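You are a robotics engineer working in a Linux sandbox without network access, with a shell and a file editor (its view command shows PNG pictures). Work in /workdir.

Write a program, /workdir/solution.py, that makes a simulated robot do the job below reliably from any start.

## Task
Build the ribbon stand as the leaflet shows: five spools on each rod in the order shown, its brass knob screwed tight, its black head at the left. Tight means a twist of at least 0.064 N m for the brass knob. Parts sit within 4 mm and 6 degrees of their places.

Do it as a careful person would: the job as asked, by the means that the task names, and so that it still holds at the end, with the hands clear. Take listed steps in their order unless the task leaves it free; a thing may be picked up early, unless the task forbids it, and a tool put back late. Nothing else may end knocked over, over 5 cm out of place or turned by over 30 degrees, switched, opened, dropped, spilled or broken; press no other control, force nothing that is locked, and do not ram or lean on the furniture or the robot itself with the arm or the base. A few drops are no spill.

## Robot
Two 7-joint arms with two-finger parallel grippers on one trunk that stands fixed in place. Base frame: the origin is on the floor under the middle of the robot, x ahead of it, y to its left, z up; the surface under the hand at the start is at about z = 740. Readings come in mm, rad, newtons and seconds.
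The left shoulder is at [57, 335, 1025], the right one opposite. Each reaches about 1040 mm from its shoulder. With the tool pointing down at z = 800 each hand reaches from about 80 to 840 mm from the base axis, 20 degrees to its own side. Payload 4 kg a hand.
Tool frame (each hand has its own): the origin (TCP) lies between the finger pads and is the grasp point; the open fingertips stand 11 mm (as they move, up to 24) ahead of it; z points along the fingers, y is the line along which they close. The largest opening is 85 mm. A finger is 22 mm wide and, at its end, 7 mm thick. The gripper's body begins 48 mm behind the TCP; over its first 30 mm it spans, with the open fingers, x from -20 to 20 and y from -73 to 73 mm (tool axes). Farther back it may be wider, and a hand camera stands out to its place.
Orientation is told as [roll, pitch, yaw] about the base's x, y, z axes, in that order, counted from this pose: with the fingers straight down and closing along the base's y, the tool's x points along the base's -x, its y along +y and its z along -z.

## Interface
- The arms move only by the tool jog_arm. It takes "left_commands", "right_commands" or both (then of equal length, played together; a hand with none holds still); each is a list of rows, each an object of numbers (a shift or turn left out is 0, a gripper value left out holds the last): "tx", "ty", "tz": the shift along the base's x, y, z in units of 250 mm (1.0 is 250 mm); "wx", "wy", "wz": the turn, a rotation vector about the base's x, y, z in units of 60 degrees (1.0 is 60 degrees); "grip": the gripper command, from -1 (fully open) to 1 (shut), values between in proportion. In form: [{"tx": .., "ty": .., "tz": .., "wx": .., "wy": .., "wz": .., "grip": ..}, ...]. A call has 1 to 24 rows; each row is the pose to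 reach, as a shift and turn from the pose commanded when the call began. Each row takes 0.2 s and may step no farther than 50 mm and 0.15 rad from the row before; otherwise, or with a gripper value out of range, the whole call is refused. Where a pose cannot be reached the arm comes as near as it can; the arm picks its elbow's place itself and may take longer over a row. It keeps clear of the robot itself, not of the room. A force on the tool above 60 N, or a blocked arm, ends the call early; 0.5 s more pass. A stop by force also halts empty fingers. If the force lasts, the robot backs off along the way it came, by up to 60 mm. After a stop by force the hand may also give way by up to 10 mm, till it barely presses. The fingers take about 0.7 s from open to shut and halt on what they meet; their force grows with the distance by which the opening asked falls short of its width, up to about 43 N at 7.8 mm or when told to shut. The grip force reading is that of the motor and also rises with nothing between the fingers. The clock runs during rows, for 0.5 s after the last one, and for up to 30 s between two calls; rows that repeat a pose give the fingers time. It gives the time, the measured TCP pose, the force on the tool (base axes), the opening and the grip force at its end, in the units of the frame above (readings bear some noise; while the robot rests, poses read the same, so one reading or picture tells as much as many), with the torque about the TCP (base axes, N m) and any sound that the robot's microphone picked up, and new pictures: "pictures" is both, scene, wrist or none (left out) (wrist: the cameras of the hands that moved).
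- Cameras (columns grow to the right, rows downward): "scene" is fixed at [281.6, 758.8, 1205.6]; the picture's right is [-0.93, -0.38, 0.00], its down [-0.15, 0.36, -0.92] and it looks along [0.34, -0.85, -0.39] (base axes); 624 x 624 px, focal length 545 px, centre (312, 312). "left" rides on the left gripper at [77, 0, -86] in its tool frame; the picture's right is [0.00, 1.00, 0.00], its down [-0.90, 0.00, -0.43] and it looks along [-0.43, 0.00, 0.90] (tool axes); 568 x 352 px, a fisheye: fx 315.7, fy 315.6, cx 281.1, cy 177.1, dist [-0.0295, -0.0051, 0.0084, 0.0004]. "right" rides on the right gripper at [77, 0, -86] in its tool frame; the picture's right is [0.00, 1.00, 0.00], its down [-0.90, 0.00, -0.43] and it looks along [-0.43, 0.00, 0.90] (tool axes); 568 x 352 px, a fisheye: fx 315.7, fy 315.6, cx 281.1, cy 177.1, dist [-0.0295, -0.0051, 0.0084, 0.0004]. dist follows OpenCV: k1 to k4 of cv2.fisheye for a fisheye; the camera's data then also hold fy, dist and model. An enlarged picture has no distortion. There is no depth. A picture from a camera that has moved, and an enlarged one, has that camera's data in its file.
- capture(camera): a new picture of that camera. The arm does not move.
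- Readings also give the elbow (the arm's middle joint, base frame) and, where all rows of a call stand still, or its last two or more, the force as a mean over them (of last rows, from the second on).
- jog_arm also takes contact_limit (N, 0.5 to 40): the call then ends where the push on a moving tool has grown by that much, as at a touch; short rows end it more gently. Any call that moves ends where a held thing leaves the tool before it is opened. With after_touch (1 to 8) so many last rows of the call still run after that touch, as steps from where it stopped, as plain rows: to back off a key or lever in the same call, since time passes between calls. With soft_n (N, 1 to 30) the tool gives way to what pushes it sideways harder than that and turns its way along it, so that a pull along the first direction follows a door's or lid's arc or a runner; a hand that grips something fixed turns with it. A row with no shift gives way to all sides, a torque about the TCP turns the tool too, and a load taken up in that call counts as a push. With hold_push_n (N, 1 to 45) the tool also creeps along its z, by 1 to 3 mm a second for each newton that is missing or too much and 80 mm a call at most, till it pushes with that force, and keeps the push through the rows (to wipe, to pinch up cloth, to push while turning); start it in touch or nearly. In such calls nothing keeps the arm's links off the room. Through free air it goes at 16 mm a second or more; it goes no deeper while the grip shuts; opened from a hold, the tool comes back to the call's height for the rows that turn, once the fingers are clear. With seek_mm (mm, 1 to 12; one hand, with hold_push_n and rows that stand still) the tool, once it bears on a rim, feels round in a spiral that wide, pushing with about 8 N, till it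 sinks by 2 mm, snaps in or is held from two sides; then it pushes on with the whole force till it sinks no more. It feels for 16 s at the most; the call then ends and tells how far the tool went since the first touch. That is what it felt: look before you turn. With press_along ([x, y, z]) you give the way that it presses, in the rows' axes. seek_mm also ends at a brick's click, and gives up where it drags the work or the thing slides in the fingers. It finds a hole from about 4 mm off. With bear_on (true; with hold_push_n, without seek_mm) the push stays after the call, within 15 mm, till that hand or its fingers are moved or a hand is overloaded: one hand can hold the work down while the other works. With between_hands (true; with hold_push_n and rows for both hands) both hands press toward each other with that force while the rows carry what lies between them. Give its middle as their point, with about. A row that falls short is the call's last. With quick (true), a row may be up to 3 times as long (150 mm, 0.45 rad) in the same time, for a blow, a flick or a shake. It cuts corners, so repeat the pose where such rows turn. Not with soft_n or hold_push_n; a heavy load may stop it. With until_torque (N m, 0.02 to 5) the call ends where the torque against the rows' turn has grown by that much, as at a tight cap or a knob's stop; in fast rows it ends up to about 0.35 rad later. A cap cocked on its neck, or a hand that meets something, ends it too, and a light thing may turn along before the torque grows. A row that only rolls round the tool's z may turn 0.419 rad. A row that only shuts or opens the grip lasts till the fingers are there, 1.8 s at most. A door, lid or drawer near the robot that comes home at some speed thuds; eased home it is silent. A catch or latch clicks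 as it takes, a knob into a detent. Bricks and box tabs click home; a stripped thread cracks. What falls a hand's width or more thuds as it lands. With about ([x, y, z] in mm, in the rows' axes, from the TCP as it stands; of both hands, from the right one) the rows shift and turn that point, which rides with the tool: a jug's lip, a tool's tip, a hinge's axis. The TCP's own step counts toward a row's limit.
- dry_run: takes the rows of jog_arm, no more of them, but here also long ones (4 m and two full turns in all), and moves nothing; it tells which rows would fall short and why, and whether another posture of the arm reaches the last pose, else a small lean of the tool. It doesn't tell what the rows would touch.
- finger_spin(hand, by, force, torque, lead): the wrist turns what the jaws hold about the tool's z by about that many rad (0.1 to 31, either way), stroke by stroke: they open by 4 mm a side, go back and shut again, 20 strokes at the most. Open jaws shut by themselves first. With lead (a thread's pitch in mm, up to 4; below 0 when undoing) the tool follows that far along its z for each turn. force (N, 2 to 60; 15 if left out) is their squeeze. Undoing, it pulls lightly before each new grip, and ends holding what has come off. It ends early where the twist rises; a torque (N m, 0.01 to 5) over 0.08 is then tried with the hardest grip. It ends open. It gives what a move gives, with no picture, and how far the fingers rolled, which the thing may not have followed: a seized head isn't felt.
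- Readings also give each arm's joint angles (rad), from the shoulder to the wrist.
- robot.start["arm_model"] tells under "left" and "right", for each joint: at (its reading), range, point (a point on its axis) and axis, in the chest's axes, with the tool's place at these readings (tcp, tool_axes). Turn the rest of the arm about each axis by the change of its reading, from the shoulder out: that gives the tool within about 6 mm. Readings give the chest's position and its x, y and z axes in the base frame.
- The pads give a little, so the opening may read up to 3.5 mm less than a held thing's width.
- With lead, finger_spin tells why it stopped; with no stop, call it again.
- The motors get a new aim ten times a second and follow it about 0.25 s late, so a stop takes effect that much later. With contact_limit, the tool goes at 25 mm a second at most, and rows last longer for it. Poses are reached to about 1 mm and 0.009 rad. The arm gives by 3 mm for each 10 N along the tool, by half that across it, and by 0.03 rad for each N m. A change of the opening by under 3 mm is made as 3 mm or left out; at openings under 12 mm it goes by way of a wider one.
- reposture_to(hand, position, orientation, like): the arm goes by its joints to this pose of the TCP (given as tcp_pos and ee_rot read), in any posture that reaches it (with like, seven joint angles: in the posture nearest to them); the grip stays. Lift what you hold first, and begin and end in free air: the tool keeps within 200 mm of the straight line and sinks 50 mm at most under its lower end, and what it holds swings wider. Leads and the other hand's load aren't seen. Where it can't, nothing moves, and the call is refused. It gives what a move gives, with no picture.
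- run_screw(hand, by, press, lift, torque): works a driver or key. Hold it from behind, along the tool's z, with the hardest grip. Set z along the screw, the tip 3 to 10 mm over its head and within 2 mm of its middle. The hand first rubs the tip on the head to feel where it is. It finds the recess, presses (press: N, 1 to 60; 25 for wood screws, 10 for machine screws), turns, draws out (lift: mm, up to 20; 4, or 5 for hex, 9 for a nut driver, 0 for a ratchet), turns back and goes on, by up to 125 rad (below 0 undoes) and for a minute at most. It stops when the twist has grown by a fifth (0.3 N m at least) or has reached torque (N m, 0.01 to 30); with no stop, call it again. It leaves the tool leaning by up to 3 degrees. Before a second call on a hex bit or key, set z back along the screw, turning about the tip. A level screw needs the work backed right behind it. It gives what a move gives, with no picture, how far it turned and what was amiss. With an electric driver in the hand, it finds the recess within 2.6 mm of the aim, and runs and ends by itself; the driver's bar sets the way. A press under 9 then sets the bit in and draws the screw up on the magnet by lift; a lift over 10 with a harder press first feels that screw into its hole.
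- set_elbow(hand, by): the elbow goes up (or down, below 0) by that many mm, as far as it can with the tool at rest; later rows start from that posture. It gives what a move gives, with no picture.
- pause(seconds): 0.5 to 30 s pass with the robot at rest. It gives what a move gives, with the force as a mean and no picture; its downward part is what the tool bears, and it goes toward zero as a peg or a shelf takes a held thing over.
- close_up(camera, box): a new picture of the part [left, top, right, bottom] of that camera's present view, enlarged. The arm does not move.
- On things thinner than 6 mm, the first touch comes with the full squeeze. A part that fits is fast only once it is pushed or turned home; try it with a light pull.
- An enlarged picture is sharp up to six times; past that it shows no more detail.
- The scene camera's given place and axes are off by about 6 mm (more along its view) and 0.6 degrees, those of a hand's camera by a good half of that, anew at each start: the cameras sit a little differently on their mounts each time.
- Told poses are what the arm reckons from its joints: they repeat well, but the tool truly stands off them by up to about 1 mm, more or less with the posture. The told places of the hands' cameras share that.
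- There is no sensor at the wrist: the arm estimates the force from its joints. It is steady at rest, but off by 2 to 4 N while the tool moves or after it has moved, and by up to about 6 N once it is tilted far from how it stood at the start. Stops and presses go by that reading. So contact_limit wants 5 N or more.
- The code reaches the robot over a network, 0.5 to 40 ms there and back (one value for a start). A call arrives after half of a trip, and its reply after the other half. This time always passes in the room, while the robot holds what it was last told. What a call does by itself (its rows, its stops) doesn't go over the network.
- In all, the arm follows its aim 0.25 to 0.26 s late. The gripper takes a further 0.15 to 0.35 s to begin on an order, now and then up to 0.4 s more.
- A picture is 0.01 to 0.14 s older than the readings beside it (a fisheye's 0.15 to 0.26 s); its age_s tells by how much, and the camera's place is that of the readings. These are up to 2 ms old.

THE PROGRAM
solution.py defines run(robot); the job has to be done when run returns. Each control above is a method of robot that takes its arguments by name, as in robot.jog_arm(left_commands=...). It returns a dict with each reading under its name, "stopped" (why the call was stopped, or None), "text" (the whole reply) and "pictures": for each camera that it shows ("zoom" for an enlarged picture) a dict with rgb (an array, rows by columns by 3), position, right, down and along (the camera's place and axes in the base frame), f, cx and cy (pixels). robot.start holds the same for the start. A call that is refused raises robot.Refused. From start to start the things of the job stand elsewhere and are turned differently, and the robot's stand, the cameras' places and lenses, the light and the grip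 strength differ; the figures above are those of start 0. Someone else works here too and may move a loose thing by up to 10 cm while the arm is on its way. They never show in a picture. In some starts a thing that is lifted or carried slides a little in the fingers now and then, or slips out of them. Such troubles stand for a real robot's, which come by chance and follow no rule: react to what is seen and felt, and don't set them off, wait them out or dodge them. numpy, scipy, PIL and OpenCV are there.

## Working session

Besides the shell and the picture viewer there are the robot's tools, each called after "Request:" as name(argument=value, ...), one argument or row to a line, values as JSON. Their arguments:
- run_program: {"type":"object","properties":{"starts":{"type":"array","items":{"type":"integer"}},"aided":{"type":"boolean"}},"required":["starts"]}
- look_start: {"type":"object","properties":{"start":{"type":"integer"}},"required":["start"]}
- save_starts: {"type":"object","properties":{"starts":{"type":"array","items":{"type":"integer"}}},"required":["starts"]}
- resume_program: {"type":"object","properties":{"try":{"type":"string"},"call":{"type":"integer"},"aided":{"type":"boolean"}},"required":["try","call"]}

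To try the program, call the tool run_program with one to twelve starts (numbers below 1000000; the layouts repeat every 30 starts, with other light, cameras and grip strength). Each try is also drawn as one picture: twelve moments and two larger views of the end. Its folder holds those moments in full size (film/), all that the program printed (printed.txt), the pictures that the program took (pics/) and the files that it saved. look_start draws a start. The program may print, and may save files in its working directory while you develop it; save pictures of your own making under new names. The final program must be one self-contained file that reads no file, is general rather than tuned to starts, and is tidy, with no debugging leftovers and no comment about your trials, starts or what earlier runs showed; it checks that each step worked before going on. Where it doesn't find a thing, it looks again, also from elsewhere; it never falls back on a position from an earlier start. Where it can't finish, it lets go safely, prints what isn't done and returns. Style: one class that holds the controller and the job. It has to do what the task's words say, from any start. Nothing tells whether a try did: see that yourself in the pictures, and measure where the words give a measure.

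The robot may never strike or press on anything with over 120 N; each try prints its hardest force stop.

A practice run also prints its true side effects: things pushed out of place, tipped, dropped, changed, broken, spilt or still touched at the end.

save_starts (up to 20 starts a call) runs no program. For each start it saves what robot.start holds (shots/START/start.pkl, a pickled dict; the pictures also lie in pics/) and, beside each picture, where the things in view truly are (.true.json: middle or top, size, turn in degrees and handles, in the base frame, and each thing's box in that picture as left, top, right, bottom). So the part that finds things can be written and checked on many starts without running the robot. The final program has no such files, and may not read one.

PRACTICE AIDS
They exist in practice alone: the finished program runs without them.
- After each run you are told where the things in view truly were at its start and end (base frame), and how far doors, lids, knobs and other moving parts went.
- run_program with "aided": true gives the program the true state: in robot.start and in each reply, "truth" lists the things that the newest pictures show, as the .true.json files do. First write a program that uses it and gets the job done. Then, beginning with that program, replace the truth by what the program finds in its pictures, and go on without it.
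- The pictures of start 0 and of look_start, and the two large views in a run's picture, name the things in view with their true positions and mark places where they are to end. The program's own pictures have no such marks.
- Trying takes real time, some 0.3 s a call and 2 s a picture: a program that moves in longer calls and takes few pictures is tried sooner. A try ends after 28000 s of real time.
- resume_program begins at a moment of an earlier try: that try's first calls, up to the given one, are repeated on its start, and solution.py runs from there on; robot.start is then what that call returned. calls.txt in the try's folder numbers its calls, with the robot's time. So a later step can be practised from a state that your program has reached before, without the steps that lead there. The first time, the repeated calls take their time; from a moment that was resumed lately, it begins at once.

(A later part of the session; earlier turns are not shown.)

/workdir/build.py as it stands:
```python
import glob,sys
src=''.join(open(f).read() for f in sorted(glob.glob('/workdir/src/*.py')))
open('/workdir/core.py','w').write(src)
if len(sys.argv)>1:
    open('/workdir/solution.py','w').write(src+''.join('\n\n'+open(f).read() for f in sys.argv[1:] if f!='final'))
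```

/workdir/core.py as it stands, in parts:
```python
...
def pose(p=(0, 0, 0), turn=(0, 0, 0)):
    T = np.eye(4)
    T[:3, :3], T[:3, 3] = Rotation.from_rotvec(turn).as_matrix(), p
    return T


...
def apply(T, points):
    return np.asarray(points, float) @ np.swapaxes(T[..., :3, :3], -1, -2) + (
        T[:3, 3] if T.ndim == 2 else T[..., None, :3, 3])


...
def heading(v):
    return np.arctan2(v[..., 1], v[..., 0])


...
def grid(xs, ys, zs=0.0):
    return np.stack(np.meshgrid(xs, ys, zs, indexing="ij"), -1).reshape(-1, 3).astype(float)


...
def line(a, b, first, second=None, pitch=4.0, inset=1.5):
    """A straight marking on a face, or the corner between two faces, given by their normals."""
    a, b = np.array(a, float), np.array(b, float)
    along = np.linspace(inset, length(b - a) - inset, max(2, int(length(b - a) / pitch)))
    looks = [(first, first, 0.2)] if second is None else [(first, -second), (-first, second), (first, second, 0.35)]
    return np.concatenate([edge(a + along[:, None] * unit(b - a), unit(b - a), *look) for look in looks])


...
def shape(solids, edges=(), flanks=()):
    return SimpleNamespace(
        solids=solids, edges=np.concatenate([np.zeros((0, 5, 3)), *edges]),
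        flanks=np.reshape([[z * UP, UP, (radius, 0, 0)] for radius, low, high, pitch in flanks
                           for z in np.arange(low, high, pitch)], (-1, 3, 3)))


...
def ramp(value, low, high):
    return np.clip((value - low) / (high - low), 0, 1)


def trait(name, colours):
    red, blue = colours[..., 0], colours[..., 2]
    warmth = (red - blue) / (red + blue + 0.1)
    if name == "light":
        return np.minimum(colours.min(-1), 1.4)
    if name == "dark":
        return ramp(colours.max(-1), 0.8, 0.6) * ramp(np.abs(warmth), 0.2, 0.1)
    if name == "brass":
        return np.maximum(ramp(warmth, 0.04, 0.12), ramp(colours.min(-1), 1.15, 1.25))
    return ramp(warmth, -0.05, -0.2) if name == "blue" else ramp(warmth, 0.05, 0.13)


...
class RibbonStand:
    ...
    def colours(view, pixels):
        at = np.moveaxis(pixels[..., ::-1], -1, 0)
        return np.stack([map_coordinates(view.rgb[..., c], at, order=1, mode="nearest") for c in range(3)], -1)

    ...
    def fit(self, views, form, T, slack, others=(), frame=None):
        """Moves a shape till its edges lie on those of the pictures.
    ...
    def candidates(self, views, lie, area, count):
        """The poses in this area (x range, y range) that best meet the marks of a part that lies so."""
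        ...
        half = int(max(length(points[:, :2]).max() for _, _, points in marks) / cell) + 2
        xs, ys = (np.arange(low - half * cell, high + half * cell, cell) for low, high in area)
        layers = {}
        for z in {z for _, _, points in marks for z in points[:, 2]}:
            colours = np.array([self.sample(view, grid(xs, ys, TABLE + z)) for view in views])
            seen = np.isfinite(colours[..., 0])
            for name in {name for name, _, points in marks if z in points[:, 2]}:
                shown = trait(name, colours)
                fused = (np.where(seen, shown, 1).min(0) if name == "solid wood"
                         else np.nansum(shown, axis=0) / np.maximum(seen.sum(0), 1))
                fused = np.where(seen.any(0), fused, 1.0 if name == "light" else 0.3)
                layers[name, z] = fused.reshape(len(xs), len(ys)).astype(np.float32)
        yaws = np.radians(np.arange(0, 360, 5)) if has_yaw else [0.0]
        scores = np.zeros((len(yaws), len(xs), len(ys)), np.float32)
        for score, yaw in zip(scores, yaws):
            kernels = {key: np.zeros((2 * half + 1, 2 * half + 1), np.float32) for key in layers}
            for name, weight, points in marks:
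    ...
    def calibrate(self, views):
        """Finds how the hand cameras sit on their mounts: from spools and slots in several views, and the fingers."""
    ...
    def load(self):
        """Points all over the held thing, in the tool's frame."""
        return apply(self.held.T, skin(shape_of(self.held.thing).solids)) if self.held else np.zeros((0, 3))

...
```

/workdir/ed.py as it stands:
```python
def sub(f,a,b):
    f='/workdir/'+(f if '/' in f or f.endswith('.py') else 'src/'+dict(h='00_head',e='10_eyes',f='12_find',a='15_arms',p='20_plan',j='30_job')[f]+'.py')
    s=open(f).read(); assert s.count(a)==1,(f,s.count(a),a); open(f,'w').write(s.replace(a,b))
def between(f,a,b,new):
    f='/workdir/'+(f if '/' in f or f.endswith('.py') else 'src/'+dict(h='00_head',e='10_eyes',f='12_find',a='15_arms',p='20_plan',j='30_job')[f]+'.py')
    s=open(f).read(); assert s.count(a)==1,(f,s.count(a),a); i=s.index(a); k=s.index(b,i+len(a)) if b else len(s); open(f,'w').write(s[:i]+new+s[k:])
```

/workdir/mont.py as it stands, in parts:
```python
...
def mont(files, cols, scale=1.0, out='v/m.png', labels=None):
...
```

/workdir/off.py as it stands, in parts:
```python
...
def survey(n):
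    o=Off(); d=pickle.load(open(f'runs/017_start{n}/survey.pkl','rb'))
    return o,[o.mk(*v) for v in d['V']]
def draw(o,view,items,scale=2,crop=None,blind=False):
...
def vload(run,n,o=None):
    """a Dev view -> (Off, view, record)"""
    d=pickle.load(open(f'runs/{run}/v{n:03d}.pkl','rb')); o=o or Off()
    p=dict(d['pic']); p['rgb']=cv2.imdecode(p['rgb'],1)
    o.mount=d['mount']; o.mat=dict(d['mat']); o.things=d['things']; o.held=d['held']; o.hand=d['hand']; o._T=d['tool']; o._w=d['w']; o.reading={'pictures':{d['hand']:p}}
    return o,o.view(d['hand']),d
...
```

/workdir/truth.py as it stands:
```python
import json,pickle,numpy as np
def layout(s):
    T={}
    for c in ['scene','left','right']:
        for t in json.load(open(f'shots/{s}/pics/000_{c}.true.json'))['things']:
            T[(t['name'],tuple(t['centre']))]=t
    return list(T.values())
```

```bash
cd /workdir; (NB=1 V=1 python3 twin.py 2 > /tmp/t2.txt; NB=1 V=1 python3 twin.py 6 > /tmp/t6.txt;  NB=1 V=1 python3 twin.py 16 > /tmp/t16.txt) & (NB=1 V=1 python3 twin.py 8 > /tmp/t8.txt; NB=1 V=1 python3 twin.py 13 > /tmp/t13.txt); wait; for n in 2 6 8 13 16; do echo == $n; L=$(grep -n -m1 "SHORT\|TOO LONG" /tmp/t$n.txt | cut -d: -f1); sed -n "$((L-12)),$((L+5))p" /tmp/t$n.txt | cut -c1-130; done
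```

```text
== 2
## tea:r1.4
71 r n22 [ 523. -449.  806.] [-0.5  0.8  0.3  1.9 -1.2  1.   2.6] 
72 r n6 [ 546. -421.  765.] [-0.5  0.9  0.2  1.9 -1.4  0.9  2.7] 
73 r n1 [ 546. -421.  765.] [-0.5  0.9  0.2  1.9 -1.4  0.9  2.7] 
74 r n4 [ 546. -421.  810.] [-0.5  0.8  0.2  1.9 -1.3  0.9  2.6] 
75 r n23 [433. 139. 929.] [ 1.7  0.7  0.9  1.8 -3.  -0.4  2.1] 
76 r n4 [507. 152. 929.] [ 1.5  0.8  0.8  1.6 -3.  -0.4  2.2] 
77 r n1 [507. 152. 923.] [ 1.5  0.8  0.8  1.6 -3.  -0.4  2.2] 
78 r n9 [507. 152. 883.] [ 1.5  0.8  0.7  1.6 -3.1 -0.3  2.1] 
79 r n1 [507. 152. 883.] [ 1.5  0.8  0.7  1.6 -3.1 -0.3  2.1] 
80 r n5 [471. 146. 924.] [ 1.6  0.8  0.8  1.7 -3.  -0.4  2.1] 
## kno:l0.8
81 r n24 [ 551. -287. 1010.] [-0.1  0.2 -0.2  1.8 -3.1 -0.8  3. ] SHORT
82 r elbow [-0.1  0.2 -0.2  1.8 -3.1 -0.8  3. ]
83 r n8 [ 546. -312. 1010.] [-0.1  0.2 -0.2  1.8 -3.1 -0.8  3. ] SHORT
84 r n2 [ 546. -312. 1070.] [-0.2  0.2 -0.3  1.6 -3.1 -1.   3. ] 
85 r repost [-0.5  0.2 -0.   1.5 -0.1  1.2  0.5] 0.0 332 0
## [85 the robot refused a move (no way)]
== 6
154 r n1 [ 662. -314.  806.] [-0.2  0.9  0.1  1.6  2.  -0.9 -0.9] 
155 r n6 [ 680. -282.  765.] [-0.2  1.   0.1  1.5  1.9 -0.8 -0.9] 
156 r n1 [ 680. -282.  765.] [-0.2  1.   0.1  1.5  1.9 -0.8 -0.9] 
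157 r n4 [ 680. -282.  810.] [-0.2  0.9  0.1  1.5  2.  -0.9 -1. ] 
158 r n18 [457.  54. 929.] [ 0.4  0.6 -0.   1.7  2.2 -0.9 -1.1] 
159 r n4 [444. 128. 929.] [ 0.5  0.6 -0.   1.6  2.2 -0.8 -1.3] 
160 r n1 [444. 128. 923.] [ 0.5  0.7 -0.   1.6  2.2 -0.8 -1.3] 
161 r n24 [444. 128. 805.] [ 0.4  0.9 -0.1  1.7  2.  -0.6 -0.9] 
162 r n2 [444. 128. 795.] [ 0.4  0.9 -0.2  1.7  2.  -0.6 -0.9] 
163 r n1 [444. 128. 795.] [ 0.4  0.9 -0.2  1.7  2.  -0.6 -0.9] 
164 r n5 [450.  92. 836.] [ 0.4  0.8 -0.1  1.7  2.  -0.7 -1. ] 
## blu:r1.5
165 r n24 [426. -88. 943.] [ 1.5  1.8  2.5  2.   1.8 -1.9 -3. ] SHORT
ROW TOO LONG 4.328147061903532 0.15283545342992208
## [166 the robot refused a move (row too long)]
## blu:r1.5
167 r elbow [ 1.6  1.8  2.5  2.   1.8 -1.8 -3.1]
168 r n9 [425. -97. 945.] [ 1.6  1.8  2.5  2.   1.8 -1.8 -3.1] SHORT
== 8
137 l n1 [501.  79. 918.] [ 0.1  0.7 -0.8  1.5  0.5  1.2  2.2] 
138 l n1 [501.  79. 918.] [ 0.1  0.7 -0.8  1.5  0.5  1.2  2.2] 
139 l n23 [501.  79. 918.] [ 0.8  0.6  0.5  1.5 -0.3  1.1 -2.3] 
140 l n1 [501.  79. 918.] [ 0.8  0.6  0.5  1.5 -0.3  1.1 -2.3] 
141 l n23 [501.  79. 918.] [ 0.1  0.7 -0.8  1.5  0.5  1.2  2.2] 
142 l n1 [501.  79. 918.] [ 0.1  0.7 -0.8  1.5  0.5  1.2  2.2] 
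143 l n1 [501.  79. 918.] [ 0.1  0.7 -0.8  1.5  0.5  1.2  2.2] 
144 l n1 [501.  79. 918.] [ 0.1  0.7 -0.8  1.5  0.5  1.2  2.2] 
145 l n5 [501.  79. 958.] [ 0.1  0.7 -0.8  1.4  0.5  1.3  2.2] 
146 l n15 [501.  79. 958.] [ 0.4  0.5 -0.2  1.4  0.1  1.2 -0.1] 
## fro:r1.1
147 l n15 [ 480.  520. 1010.] [-0.4  0.3  0.1  1.7 -0.1  1.1  0.6] 
148 r n24 [ 546. -398. 1011.] [ 0.5  0.3  0.7  1.8  3.  -0.7 -3. ] SHORT
149 r elbow [ 0.5  0.3  0.7  1.8  3.  -0.7 -3. ]
150 r n22 [ 557. -375. 1014.] [ 0.7  0.3  0.9  1.8  3.  -0.7 -3. ] SHORT
151 r n2 [ 557. -375. 1070.] [ 0.8  0.2  1.   1.7  3.  -0.8 -3. ] 
152 r repost [ 1.5  1.1  0.6  0.9  0.8  1.7 -1.9] 0.001 377 0
## [152 the robot refused a move (no way)]
== 13
68 r n23 [ 445. -526.  806.] [-1.6  1.1 -1.   2.   0.2  0.4  1.5] 
69 r n6 [ 473. -503.  765.] [-1.5  1.1 -0.9  2.   0.2  0.3  1.4] 
70 r n1 [ 473. -503.  765.] [-1.5  1.1 -0.9  2.   0.2  0.3  1.4] 
71 r n4 [ 473. -503.  810.] [-1.5  1.  -1.   2.   0.2  0.4  1.4] 
72 r n24 [484.  78. 929.] [ 1.3  0.6  0.3  1.7 -2.3 -0.6  1.4] 
73 r n1 [484.  78. 929.] [ 1.3  0.6  0.3  1.7 -2.3 -0.6  1.4] 
74 r n4 [559.  78. 929.] [ 1.1  0.7  0.3  1.6 -2.4 -0.6  1.6] 
75 r n1 [559.  78. 923.] [ 1.1  0.7  0.3  1.6 -2.3 -0.6  1.6] 
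76 r n9 [559.  78. 883.] [ 1.2  0.7  0.4  1.6 -2.3 -0.5  1.5] 
77 r n1 [559.  78. 883.] [ 1.2  0.7  0.4  1.6 -2.3 -0.5  1.5] 
78 r n5 [522.  78. 924.] [ 1.2  0.6  0.3  1.7 -2.3 -0.6  1.5] 
## kno:l0.8
79 r n19 [ 550. -321. 1009.] [-0.   0.2 -0.1  1.8 -3.1 -0.8  3. ] SHORT
80 r elbow [-0.   0.2 -0.1  1.8 -3.1 -0.8  3. ]
81 r n7 [ 544. -343. 1010.] [-0.1  0.2 -0.1  1.8 -3.1 -0.8  3. ] SHORT
82 r n2 [ 544. -343. 1070.] [-0.1  0.2 -0.1  1.6 -3.1 -1.   3. ] 
83 r repost [-0.5  0.2 -0.   1.5 -0.1  1.2  0.5] 0.0 332 0
## [83 the robot refused a move (no way)]
== 16
87 r n23 [ 412. -445.  806.] [-1.6  1.5 -1.5  2.   1.   1.   0.8] 
88 r n6 [ 430. -413.  765.] [-1.6  1.6 -1.4  2.1  1.2  0.8  0.7] 
89 r n1 [ 430. -413.  765.] [-1.6  1.6 -1.4  2.1  1.2  0.8  0.7] 
90 r n4 [ 430. -413.  810.] [-1.6  1.5 -1.5  2.1  1.1  0.9  0.7] 
91 r elbow [-1.4  1.  -0.9  2.1  0.   0.5  1.7]
92 r n23 [502.  95. 929.] [ 1.1  0.6  0.   1.7 -2.1 -0.7  1.3] 
93 r n4 [577.  95. 929.] [ 0.9  0.7 -0.   1.5 -2.2 -0.7  1.5] 
94 r n1 [577.  95. 923.] [ 0.9  0.7  0.   1.5 -2.2 -0.7  1.5] 
95 r n9 [577.  95. 883.] [ 1.   0.8  0.1  1.5 -2.1 -0.6  1.4] 
96 r n1 [577.  95. 883.] [ 1.   0.8  0.1  1.5 -2.1 -0.6  1.4] 
97 r n5 [540.  95. 924.] [ 1.   0.7  0.   1.6 -2.1 -0.7  1.4] 
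## kno:l0.8
98 r n20 [ 548. -328. 1009.] [-0.1  0.2 -0.2  1.8 -3.  -0.8  3. ] SHORT
99 r elbow [-0.1  0.2 -0.2  1.8 -3.  -0.8  3. ]
100 r n8 [ 480. -520. 1010.] [-1.3  0.6 -1.3  1.6 -2.5 -1.2  3. ] 
101 l n17 [529. 203. 812.] [ 0.   0.7 -0.4  1.7  0.4  0.8 -0.2] 
102 l n5 [529. 203. 767.] [ 0.   0.8 -0.3  1.7  0.4  0.7 -0.2] 
103 l n1 [529. 203. 767.] [ 0.   0.8 -0.3  1.7  0.4  0.7 -0.2] 
```

```bash
cd /workdir; cat truth.py mont.py; python3 - <<'E'
import json,glob
for n in range(20):
    ts={}
    for f in glob.glob(f'shots/{n}/pics/*.true.json')+glob.glob(f'shots/{n}/*.true.json'):
        d=json.load(open(f)); d=d if isinstance(d,list) else d.get('things',d)
        for t in d: ts[t['name']]=t
    print(n,[ (k,t.get('centre'),t.get('size'),t.get('yaw')) for k,t in ts.items() if not any(w in k for w in ('ribbon','rod','knob','panel','stand base'))])
E
python3 - <<'E'
import cv2,glob,numpy as np
ims=[cv2.resize(cv2.imread(glob.glob(f'/workdir/shots/{n}/pics/*scene.png')[0]),(400,400)) for n in (2,4,11,17,15,9,14,3)]
cv2.imwrite('/workdir/v/a.png',np.vstack([np.hstack(ims[:4]),np.hstack(ims[4:])]))
E
```

```text
import json,pickle,numpy as np
def layout(s):
    T={}
    for c in ['scene','left','right']:
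        for t in json.load(open(f'shots/{s}/pics/000_{c}.true.json'))['things']:
            T[(t['name'],tuple(t['centre']))]=t
    return list(T.values())
import sys, cv2, numpy as np
def mont(files, cols, scale=1.0, out='v/m.png', labels=None):
    ims=[]
    for i,f in enumerate(files):
        im=cv2.imread(f) if isinstance(f,str) else f.copy()
        if scale!=1: im=cv2.resize(im,None,fx=scale,fy=scale,interpolation=cv2.INTER_AREA if scale<1 else cv2.INTER_CUBIC)
        if labels: cv2.putText(im,str(labels[i]),(4,16),0,0.5,(0,0,255),2)
        ims.append(im)
    h=max(i.shape[0] for i in ims); w=max(i.shape[1] for i in ims)
    rows=(len(ims)+cols-1)//cols
    M=np.zeros((rows*h,cols*w,3),np.uint8)
    for k,im in enumerate(ims):
        M[k//cols*h:k//cols*h+im.shape[0],k%cols*w:k%cols*w+im.shape[1]]=im
    cv2.imwrite(out,M)
if __name__=='__main__':
    import os
    mont(sys.argv[4:],int(sys.argv[2]),float(sys.argv[3]),sys.argv[1],[os.path.basename(f)[:-4] for f in sys.argv[4:]])
0 []
1 []
2 []
3 []
4 []
5 []
6 []
7 []
8 []
9 []
10 []
11 []
12 []
13 []
14 []
15 []
16 []
17 []
18 []
19 []
```

View /workdir/v/a.png

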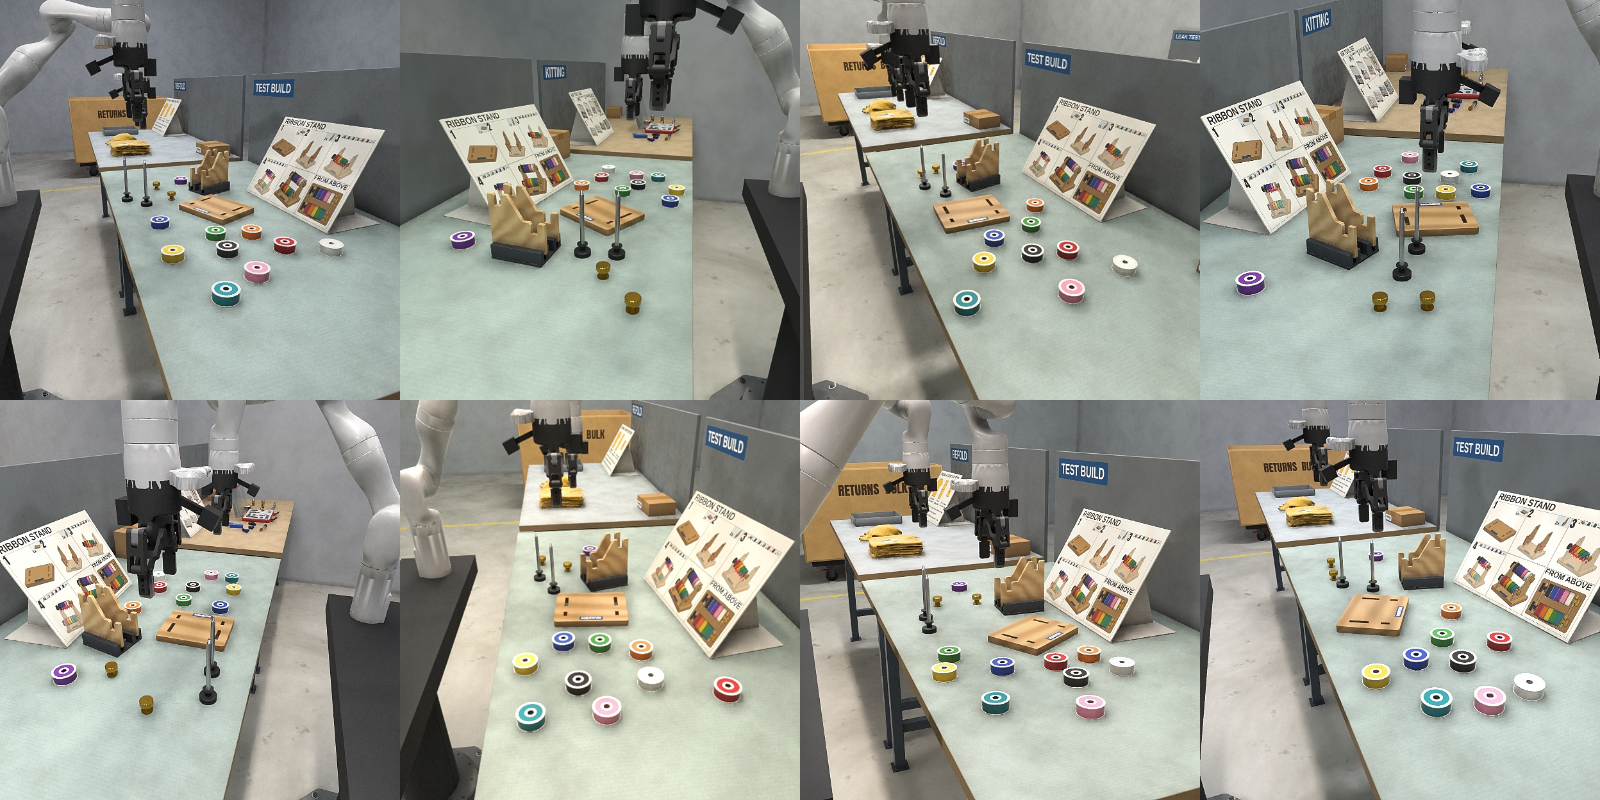

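```bash
cd /workdir; cat > t16.py <<'E'
import pickle,cv2,numpy as np
from scipy.optimize import least_squares
out=[]
for n in range(20):
    st=pickle.load(open(f'shots/{n}/start.pkl','rb')); p=st['pictures']['scene']; im=p['rgb'].astype(float)
    R=np.array([p['right'],p['down'],p['along']]); c=np.array(p['position'])
    def pr(P):
        v=(np.array(P,float)-c)@R.T; return v[...,:2]/v[...,2:]*p['f']+(p['cx'],p['cy'])
    v=cv2.resize(p['rgb'][...,::-1],None,fx=1,fy=1).copy()
    for y in range(-300,301,100):
        a,b=pr([[780,y,740],[960,y,740]]).astype(int); cv2.line(v,a,b,(0,0,255) if y else (255,0,0),1)
    for x in (800,850,900):
        a,b=pr([[x,-300,740],[x,300,740]]).astype(int); cv2.line(v,a,b,(0,0,255),1)
    for y in (-250,250):
        a,b=pr([[835,y,740],[835+0.6*280,y,1020]]).astype(int); cv2.line(v,a,b,(0,200,0),1)
    m=pr([900,0,820]).astype(int); x0=np.clip(m[0]-160,0,624-320); y0=np.clip(m[1]-150,0,624-320)
    v=v[y0:y0+320,x0:x0+320].copy(); cv2.putText(v,'%d %s'%(n,'L' if c[1]>0 else 'R'),(4,16),0,0.5,(0,0,255),2); out.append(v)
cv2.imwrite('v/a.png',np.vstack([np.hstack(out[k:k+5]) for k in range(0,20,5)]))
E
python3 t16.py
```

```text
(no output)
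```

View /workdir/v/a.png

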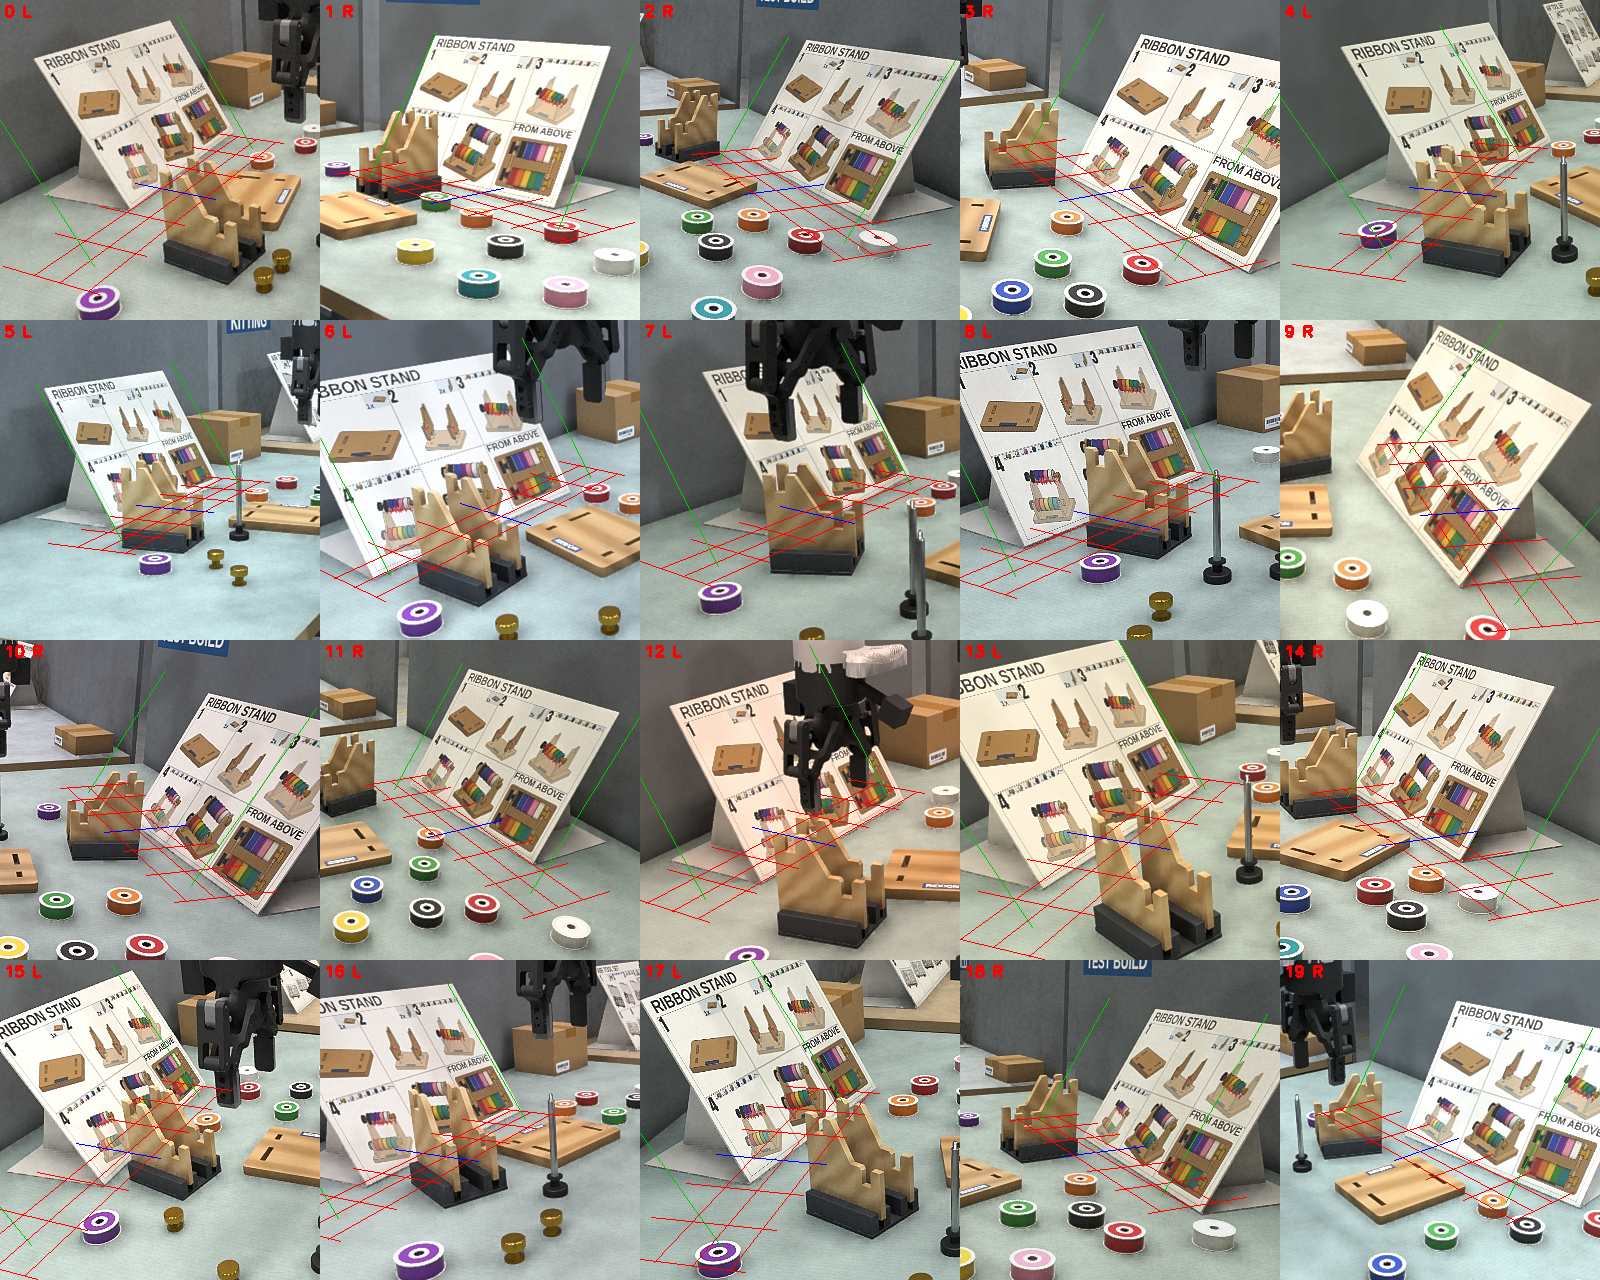

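```bash
cd /workdir; cat t1.py; cat > t17.py <<'E'
from off import *
import sys
out=[]
for n in map(int,sys.argv[1:]):
    o,V=survey(n)
    out+=[np.clip(v.rgb*170,0,255).astype(np.uint8)[...,::-1].copy() for v in V]
mont(out,4,0.7,'v/a.png')
E
python3 t17.py 9 2
```

```text
from off import *
import sys
for n in [0,1,2,3,4,5,6,8,9,10,13,14]:
    o,V=survey(n); t0=time.time(); o.calibrate(V); t1=time.time(); o.detect(V)
    tru=[(t['name'],)+truthT(t) for t in layout(n)]; out=[]
    for t in o.things:
        if t.T is None: out.append('!!'+t.name); continue
        d=min([(apart(t.T,U),nm,kk,U) for nm,kk,U in tru if kk==t.kind and (kk!='spool' or nm.split()[0]==t.name)]+[(999,)],key=lambda e:e[0])
        out.append('%s%.1f(%.2f)'%(t.name[:2],d[0],o.fit(V,shape_of(t),t.T,(1,1,0,0,0,0))[1]))
    print(n,round(t1-t0,1),round(time.time()-t1,1),' '.join(out))
```

View /workdir/v/a.png

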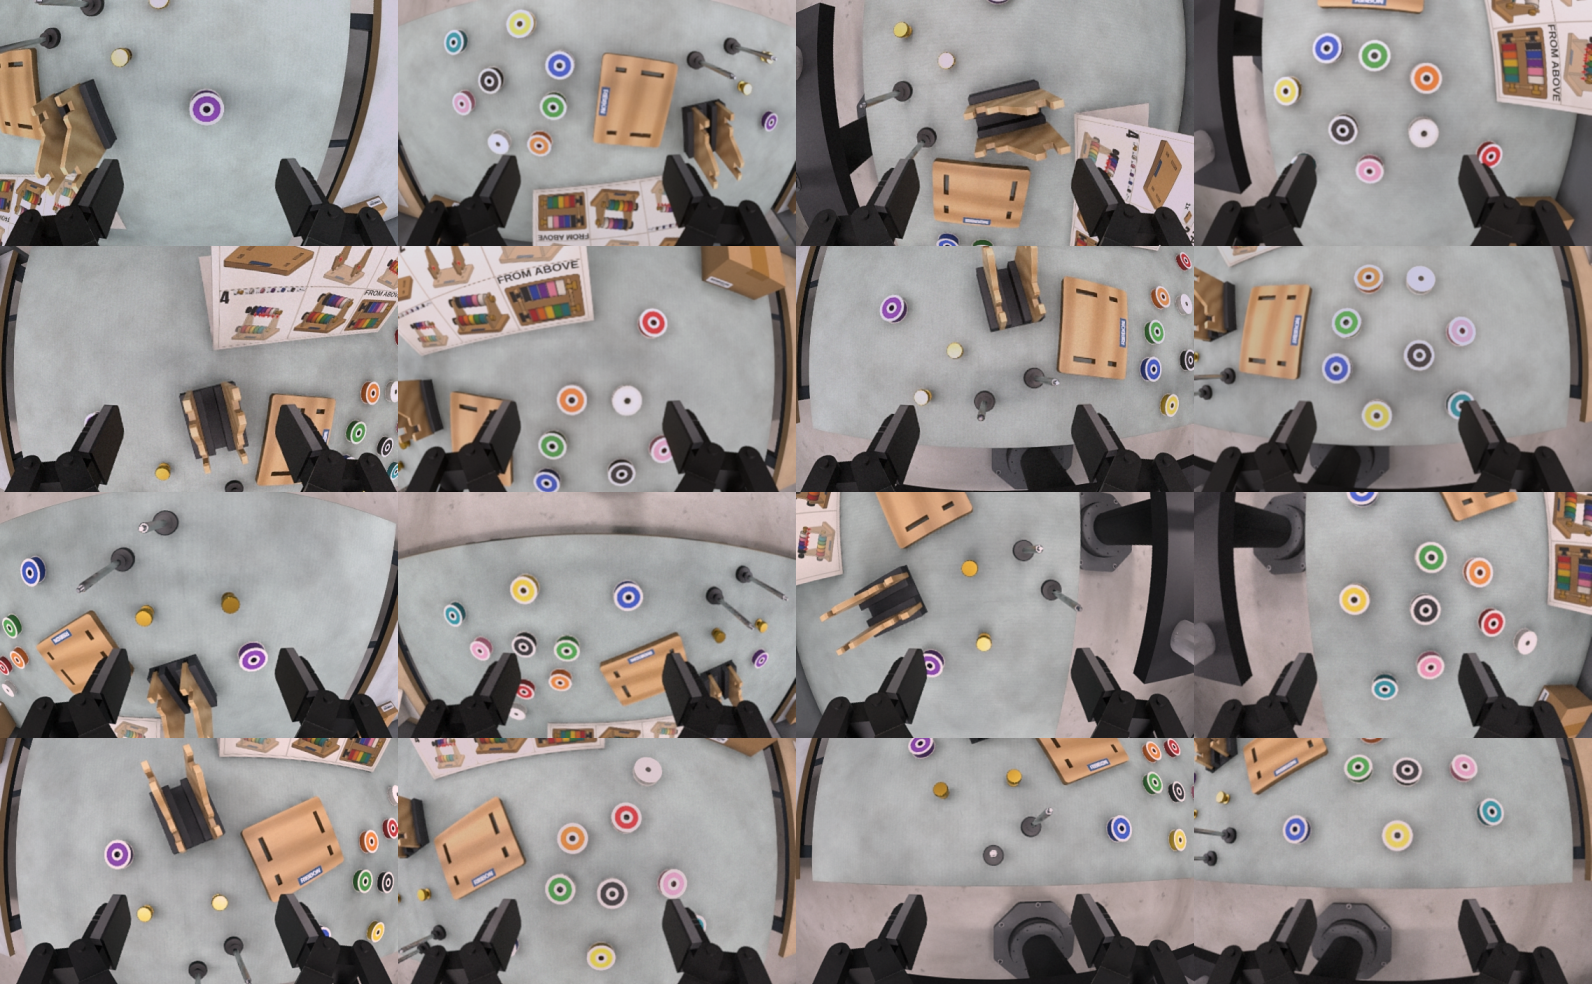

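```bash
cd /workdir; cat > t18.py <<'E'
from off import *
import sys
def other(c):
    m=c.mean(-1); ch=np.ptp(c,axis=-1)/(m+0.05)
    return np.max([ramp(ch,0.035,0.07),ramp(m,1.15,1.3),ramp(m,0.7,0.5)],axis=0)
V=[]
for n in (9,2,14):
    o,W=survey(n); V+=[W[5]]
for r,k in (('025_start10',9),('025_start10',13),('025_start10',24),('025_start10',30),('025_start13',10),('025_start2',25),('025_start4',10),('025_start4',18),('025_start2',33)):
    V.append(vload(r,k)[1])
out=[]
for v in V:
    out+=[np.clip(v.rgb*170,0,255).astype(np.uint8)[...,::-1].copy(),np.repeat((255*other(cv2.GaussianBlur(v.rgb,(0,0),0.7))).astype(np.uint8)[...,None],3,2)]
mont(out,4,0.7,'v/a.png')
E
python3 t18.py
```

```text
(no output)
```

View /workdir/v/a.png

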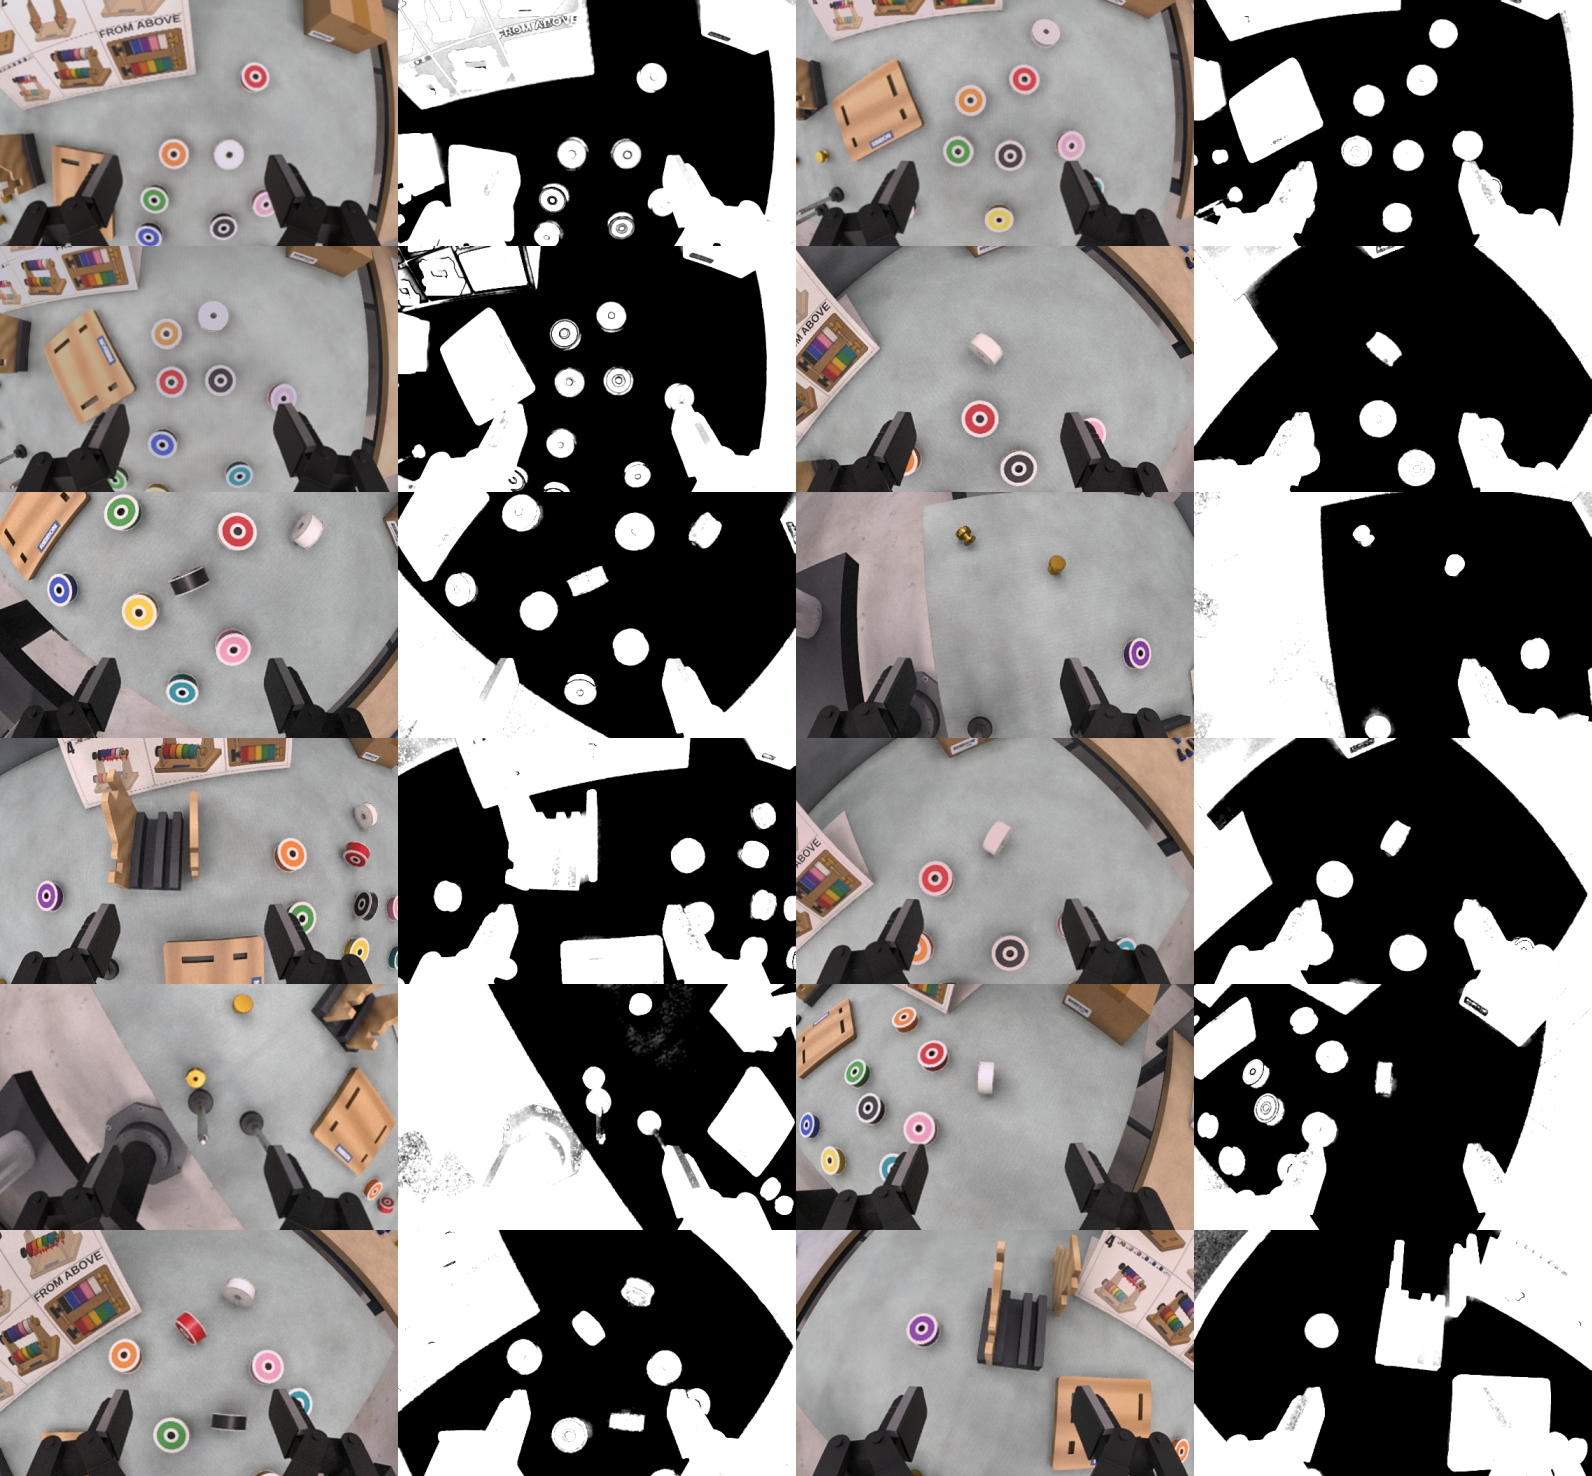

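```bash
cd /workdir; python3 - <<'E'
from ed import *
sub('h','''    if name == "dark":''','''    if name == "solid":
        grey = colours.mean(-1)
        return np.max([ramp(np.ptp(colours, axis=-1) / (grey + 0.05), 0.035, 0.07), ramp(grey, 1.15, 1.3),
                       ramp(grey, 0.7, 0.5)], axis=0)
    if name == "dark":''')
sub('f','''if name == "solid wood"''','''if name.startswith("solid")''')
E
cat > t19.py <<'E'
from off import *
def board(w,lean):
    P=pose(turn=(0,lean,0)); c=apply(P,[(0,-w,0),(0,w,0),(0,w,280),(0,-w,280)]); n=P[:3,:3]@[-1,0,0]
    return shape([(P@pose((2,0,140)),np.array([1,w,140.]),False)],[line(c[0],c[1],n,pitch=8),line(c[1],c[2],n,pitch=8),line(c[0],c[3],n,pitch=8)])
lie=(pose(),True,0.3,[("solid",1,np.r_[grid([14],np.arange(-190,191,20),20),grid([42],np.arange(-190,191,20),60)]),("solid",-1,np.r_[grid([-15,-30],np.arange(-190,191,20),0),grid([14],[-240,-225,225,240]*3,20),grid([42],[-240,-225,225,240]*3,60)])])
out=[]
for n in [0,1,2,3,4,5,6,8,9,10,13,14]:
    o,V=survey(n); o.calibrate(V); t0=time.time()
    C=o.candidates(V,lie,((740,1000),(-250,250)),1); T=C[0]; t1=time.time()-t0
    res=[]
    for w in (190,200,210,220):
        for lean in (0.5,0.6,0.7):
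            F,sh=o.fit(V,board(w,lean),T,(15,15,1,0,0,0.06)); res.append((round(sh,2),w,lean,F))
    sh,w,lean,F=max(res,key=lambda r:r[0])
    b=[t for t in layout(n) if 'panel' in t['name']][0]
    print(n,T[:2,3],round(np.degrees(heading(T[:3,0]))),'fit',F[:3,3],round(np.degrees(heading(F[:3,0])),1),sh,w,lean,round(t1,1),b['centre'])
    out+=[draw(o,V[k],[(board(w,lean),F)],1) for k in (4,5)]
mont(out,4,0.7,'v/a.png')
E
python3 t19.py
```

```text
0 [ 923. -127.] 5 fit [ 911.86 -125.02  743.37] 3.6 0.82 210 0.5 1.6 [685.0, 185.0, 815.0]
1 [890.  26.] 5 fit [879.02  24.78 743.63] 6.1 0.74 210 0.5 1.7 [759.0, 90.0, 815.0]
2 [884. -43.] 5 fit [900.52 -30.69 744.23] 3.8 0.82 210 0.5 1.8 [752.0, 270.0, 815.0]
3 [ 893. -103.] 10 fit [ 885.64 -102.2   743.25] 7.6 0.86 210 0.5 1.6 [772.0, 173.0, 815.0]
4 [794. -61.] -5 fit [798.58 -62.81 743.24] -8.4 0.87 210 0.5 1.6 [712.0, 268.0, 815.0]
5 [890. -52.] 0 fit [906.08 -32.08 742.66] -2.7 0.78 200 0.5 1.7 [777.0, 251.0, 815.0]
6 [824.  56.] -5 fit [829.85  67.89 742.27] -4.2 0.79 210 0.5 1.6 [723.0, 226.0, 815.0]
8 [854. -22.] -5 fit [854.66 -14.5  742.59] -2.7 0.81 210 0.5 1.6 [739.0, 115.0, 815.0]
9 [755. -16.] 10 fit [744.31 -15.75 742.96] 8.1 0.83 210 0.5 1.9 [582.0, 220.0, 815.0]
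10 [ 860. -145.] 0 fit [ 870.67 -146.75  742.29] 3.6 0.73 210 0.6 1.9 [748.0, -28.0, 815.0]
13 [869. -49.] -5 fit [866.   -38.62 743.17] -4.3 0.84 210 0.5 1.7 [698.0, 239.0, 815.0]
14 [842. 113.] 0 fit [837.36 109.13 742.95] 0.1 0.72 210 0.5 1.9 [740.0, 266.0, 815.0]
```

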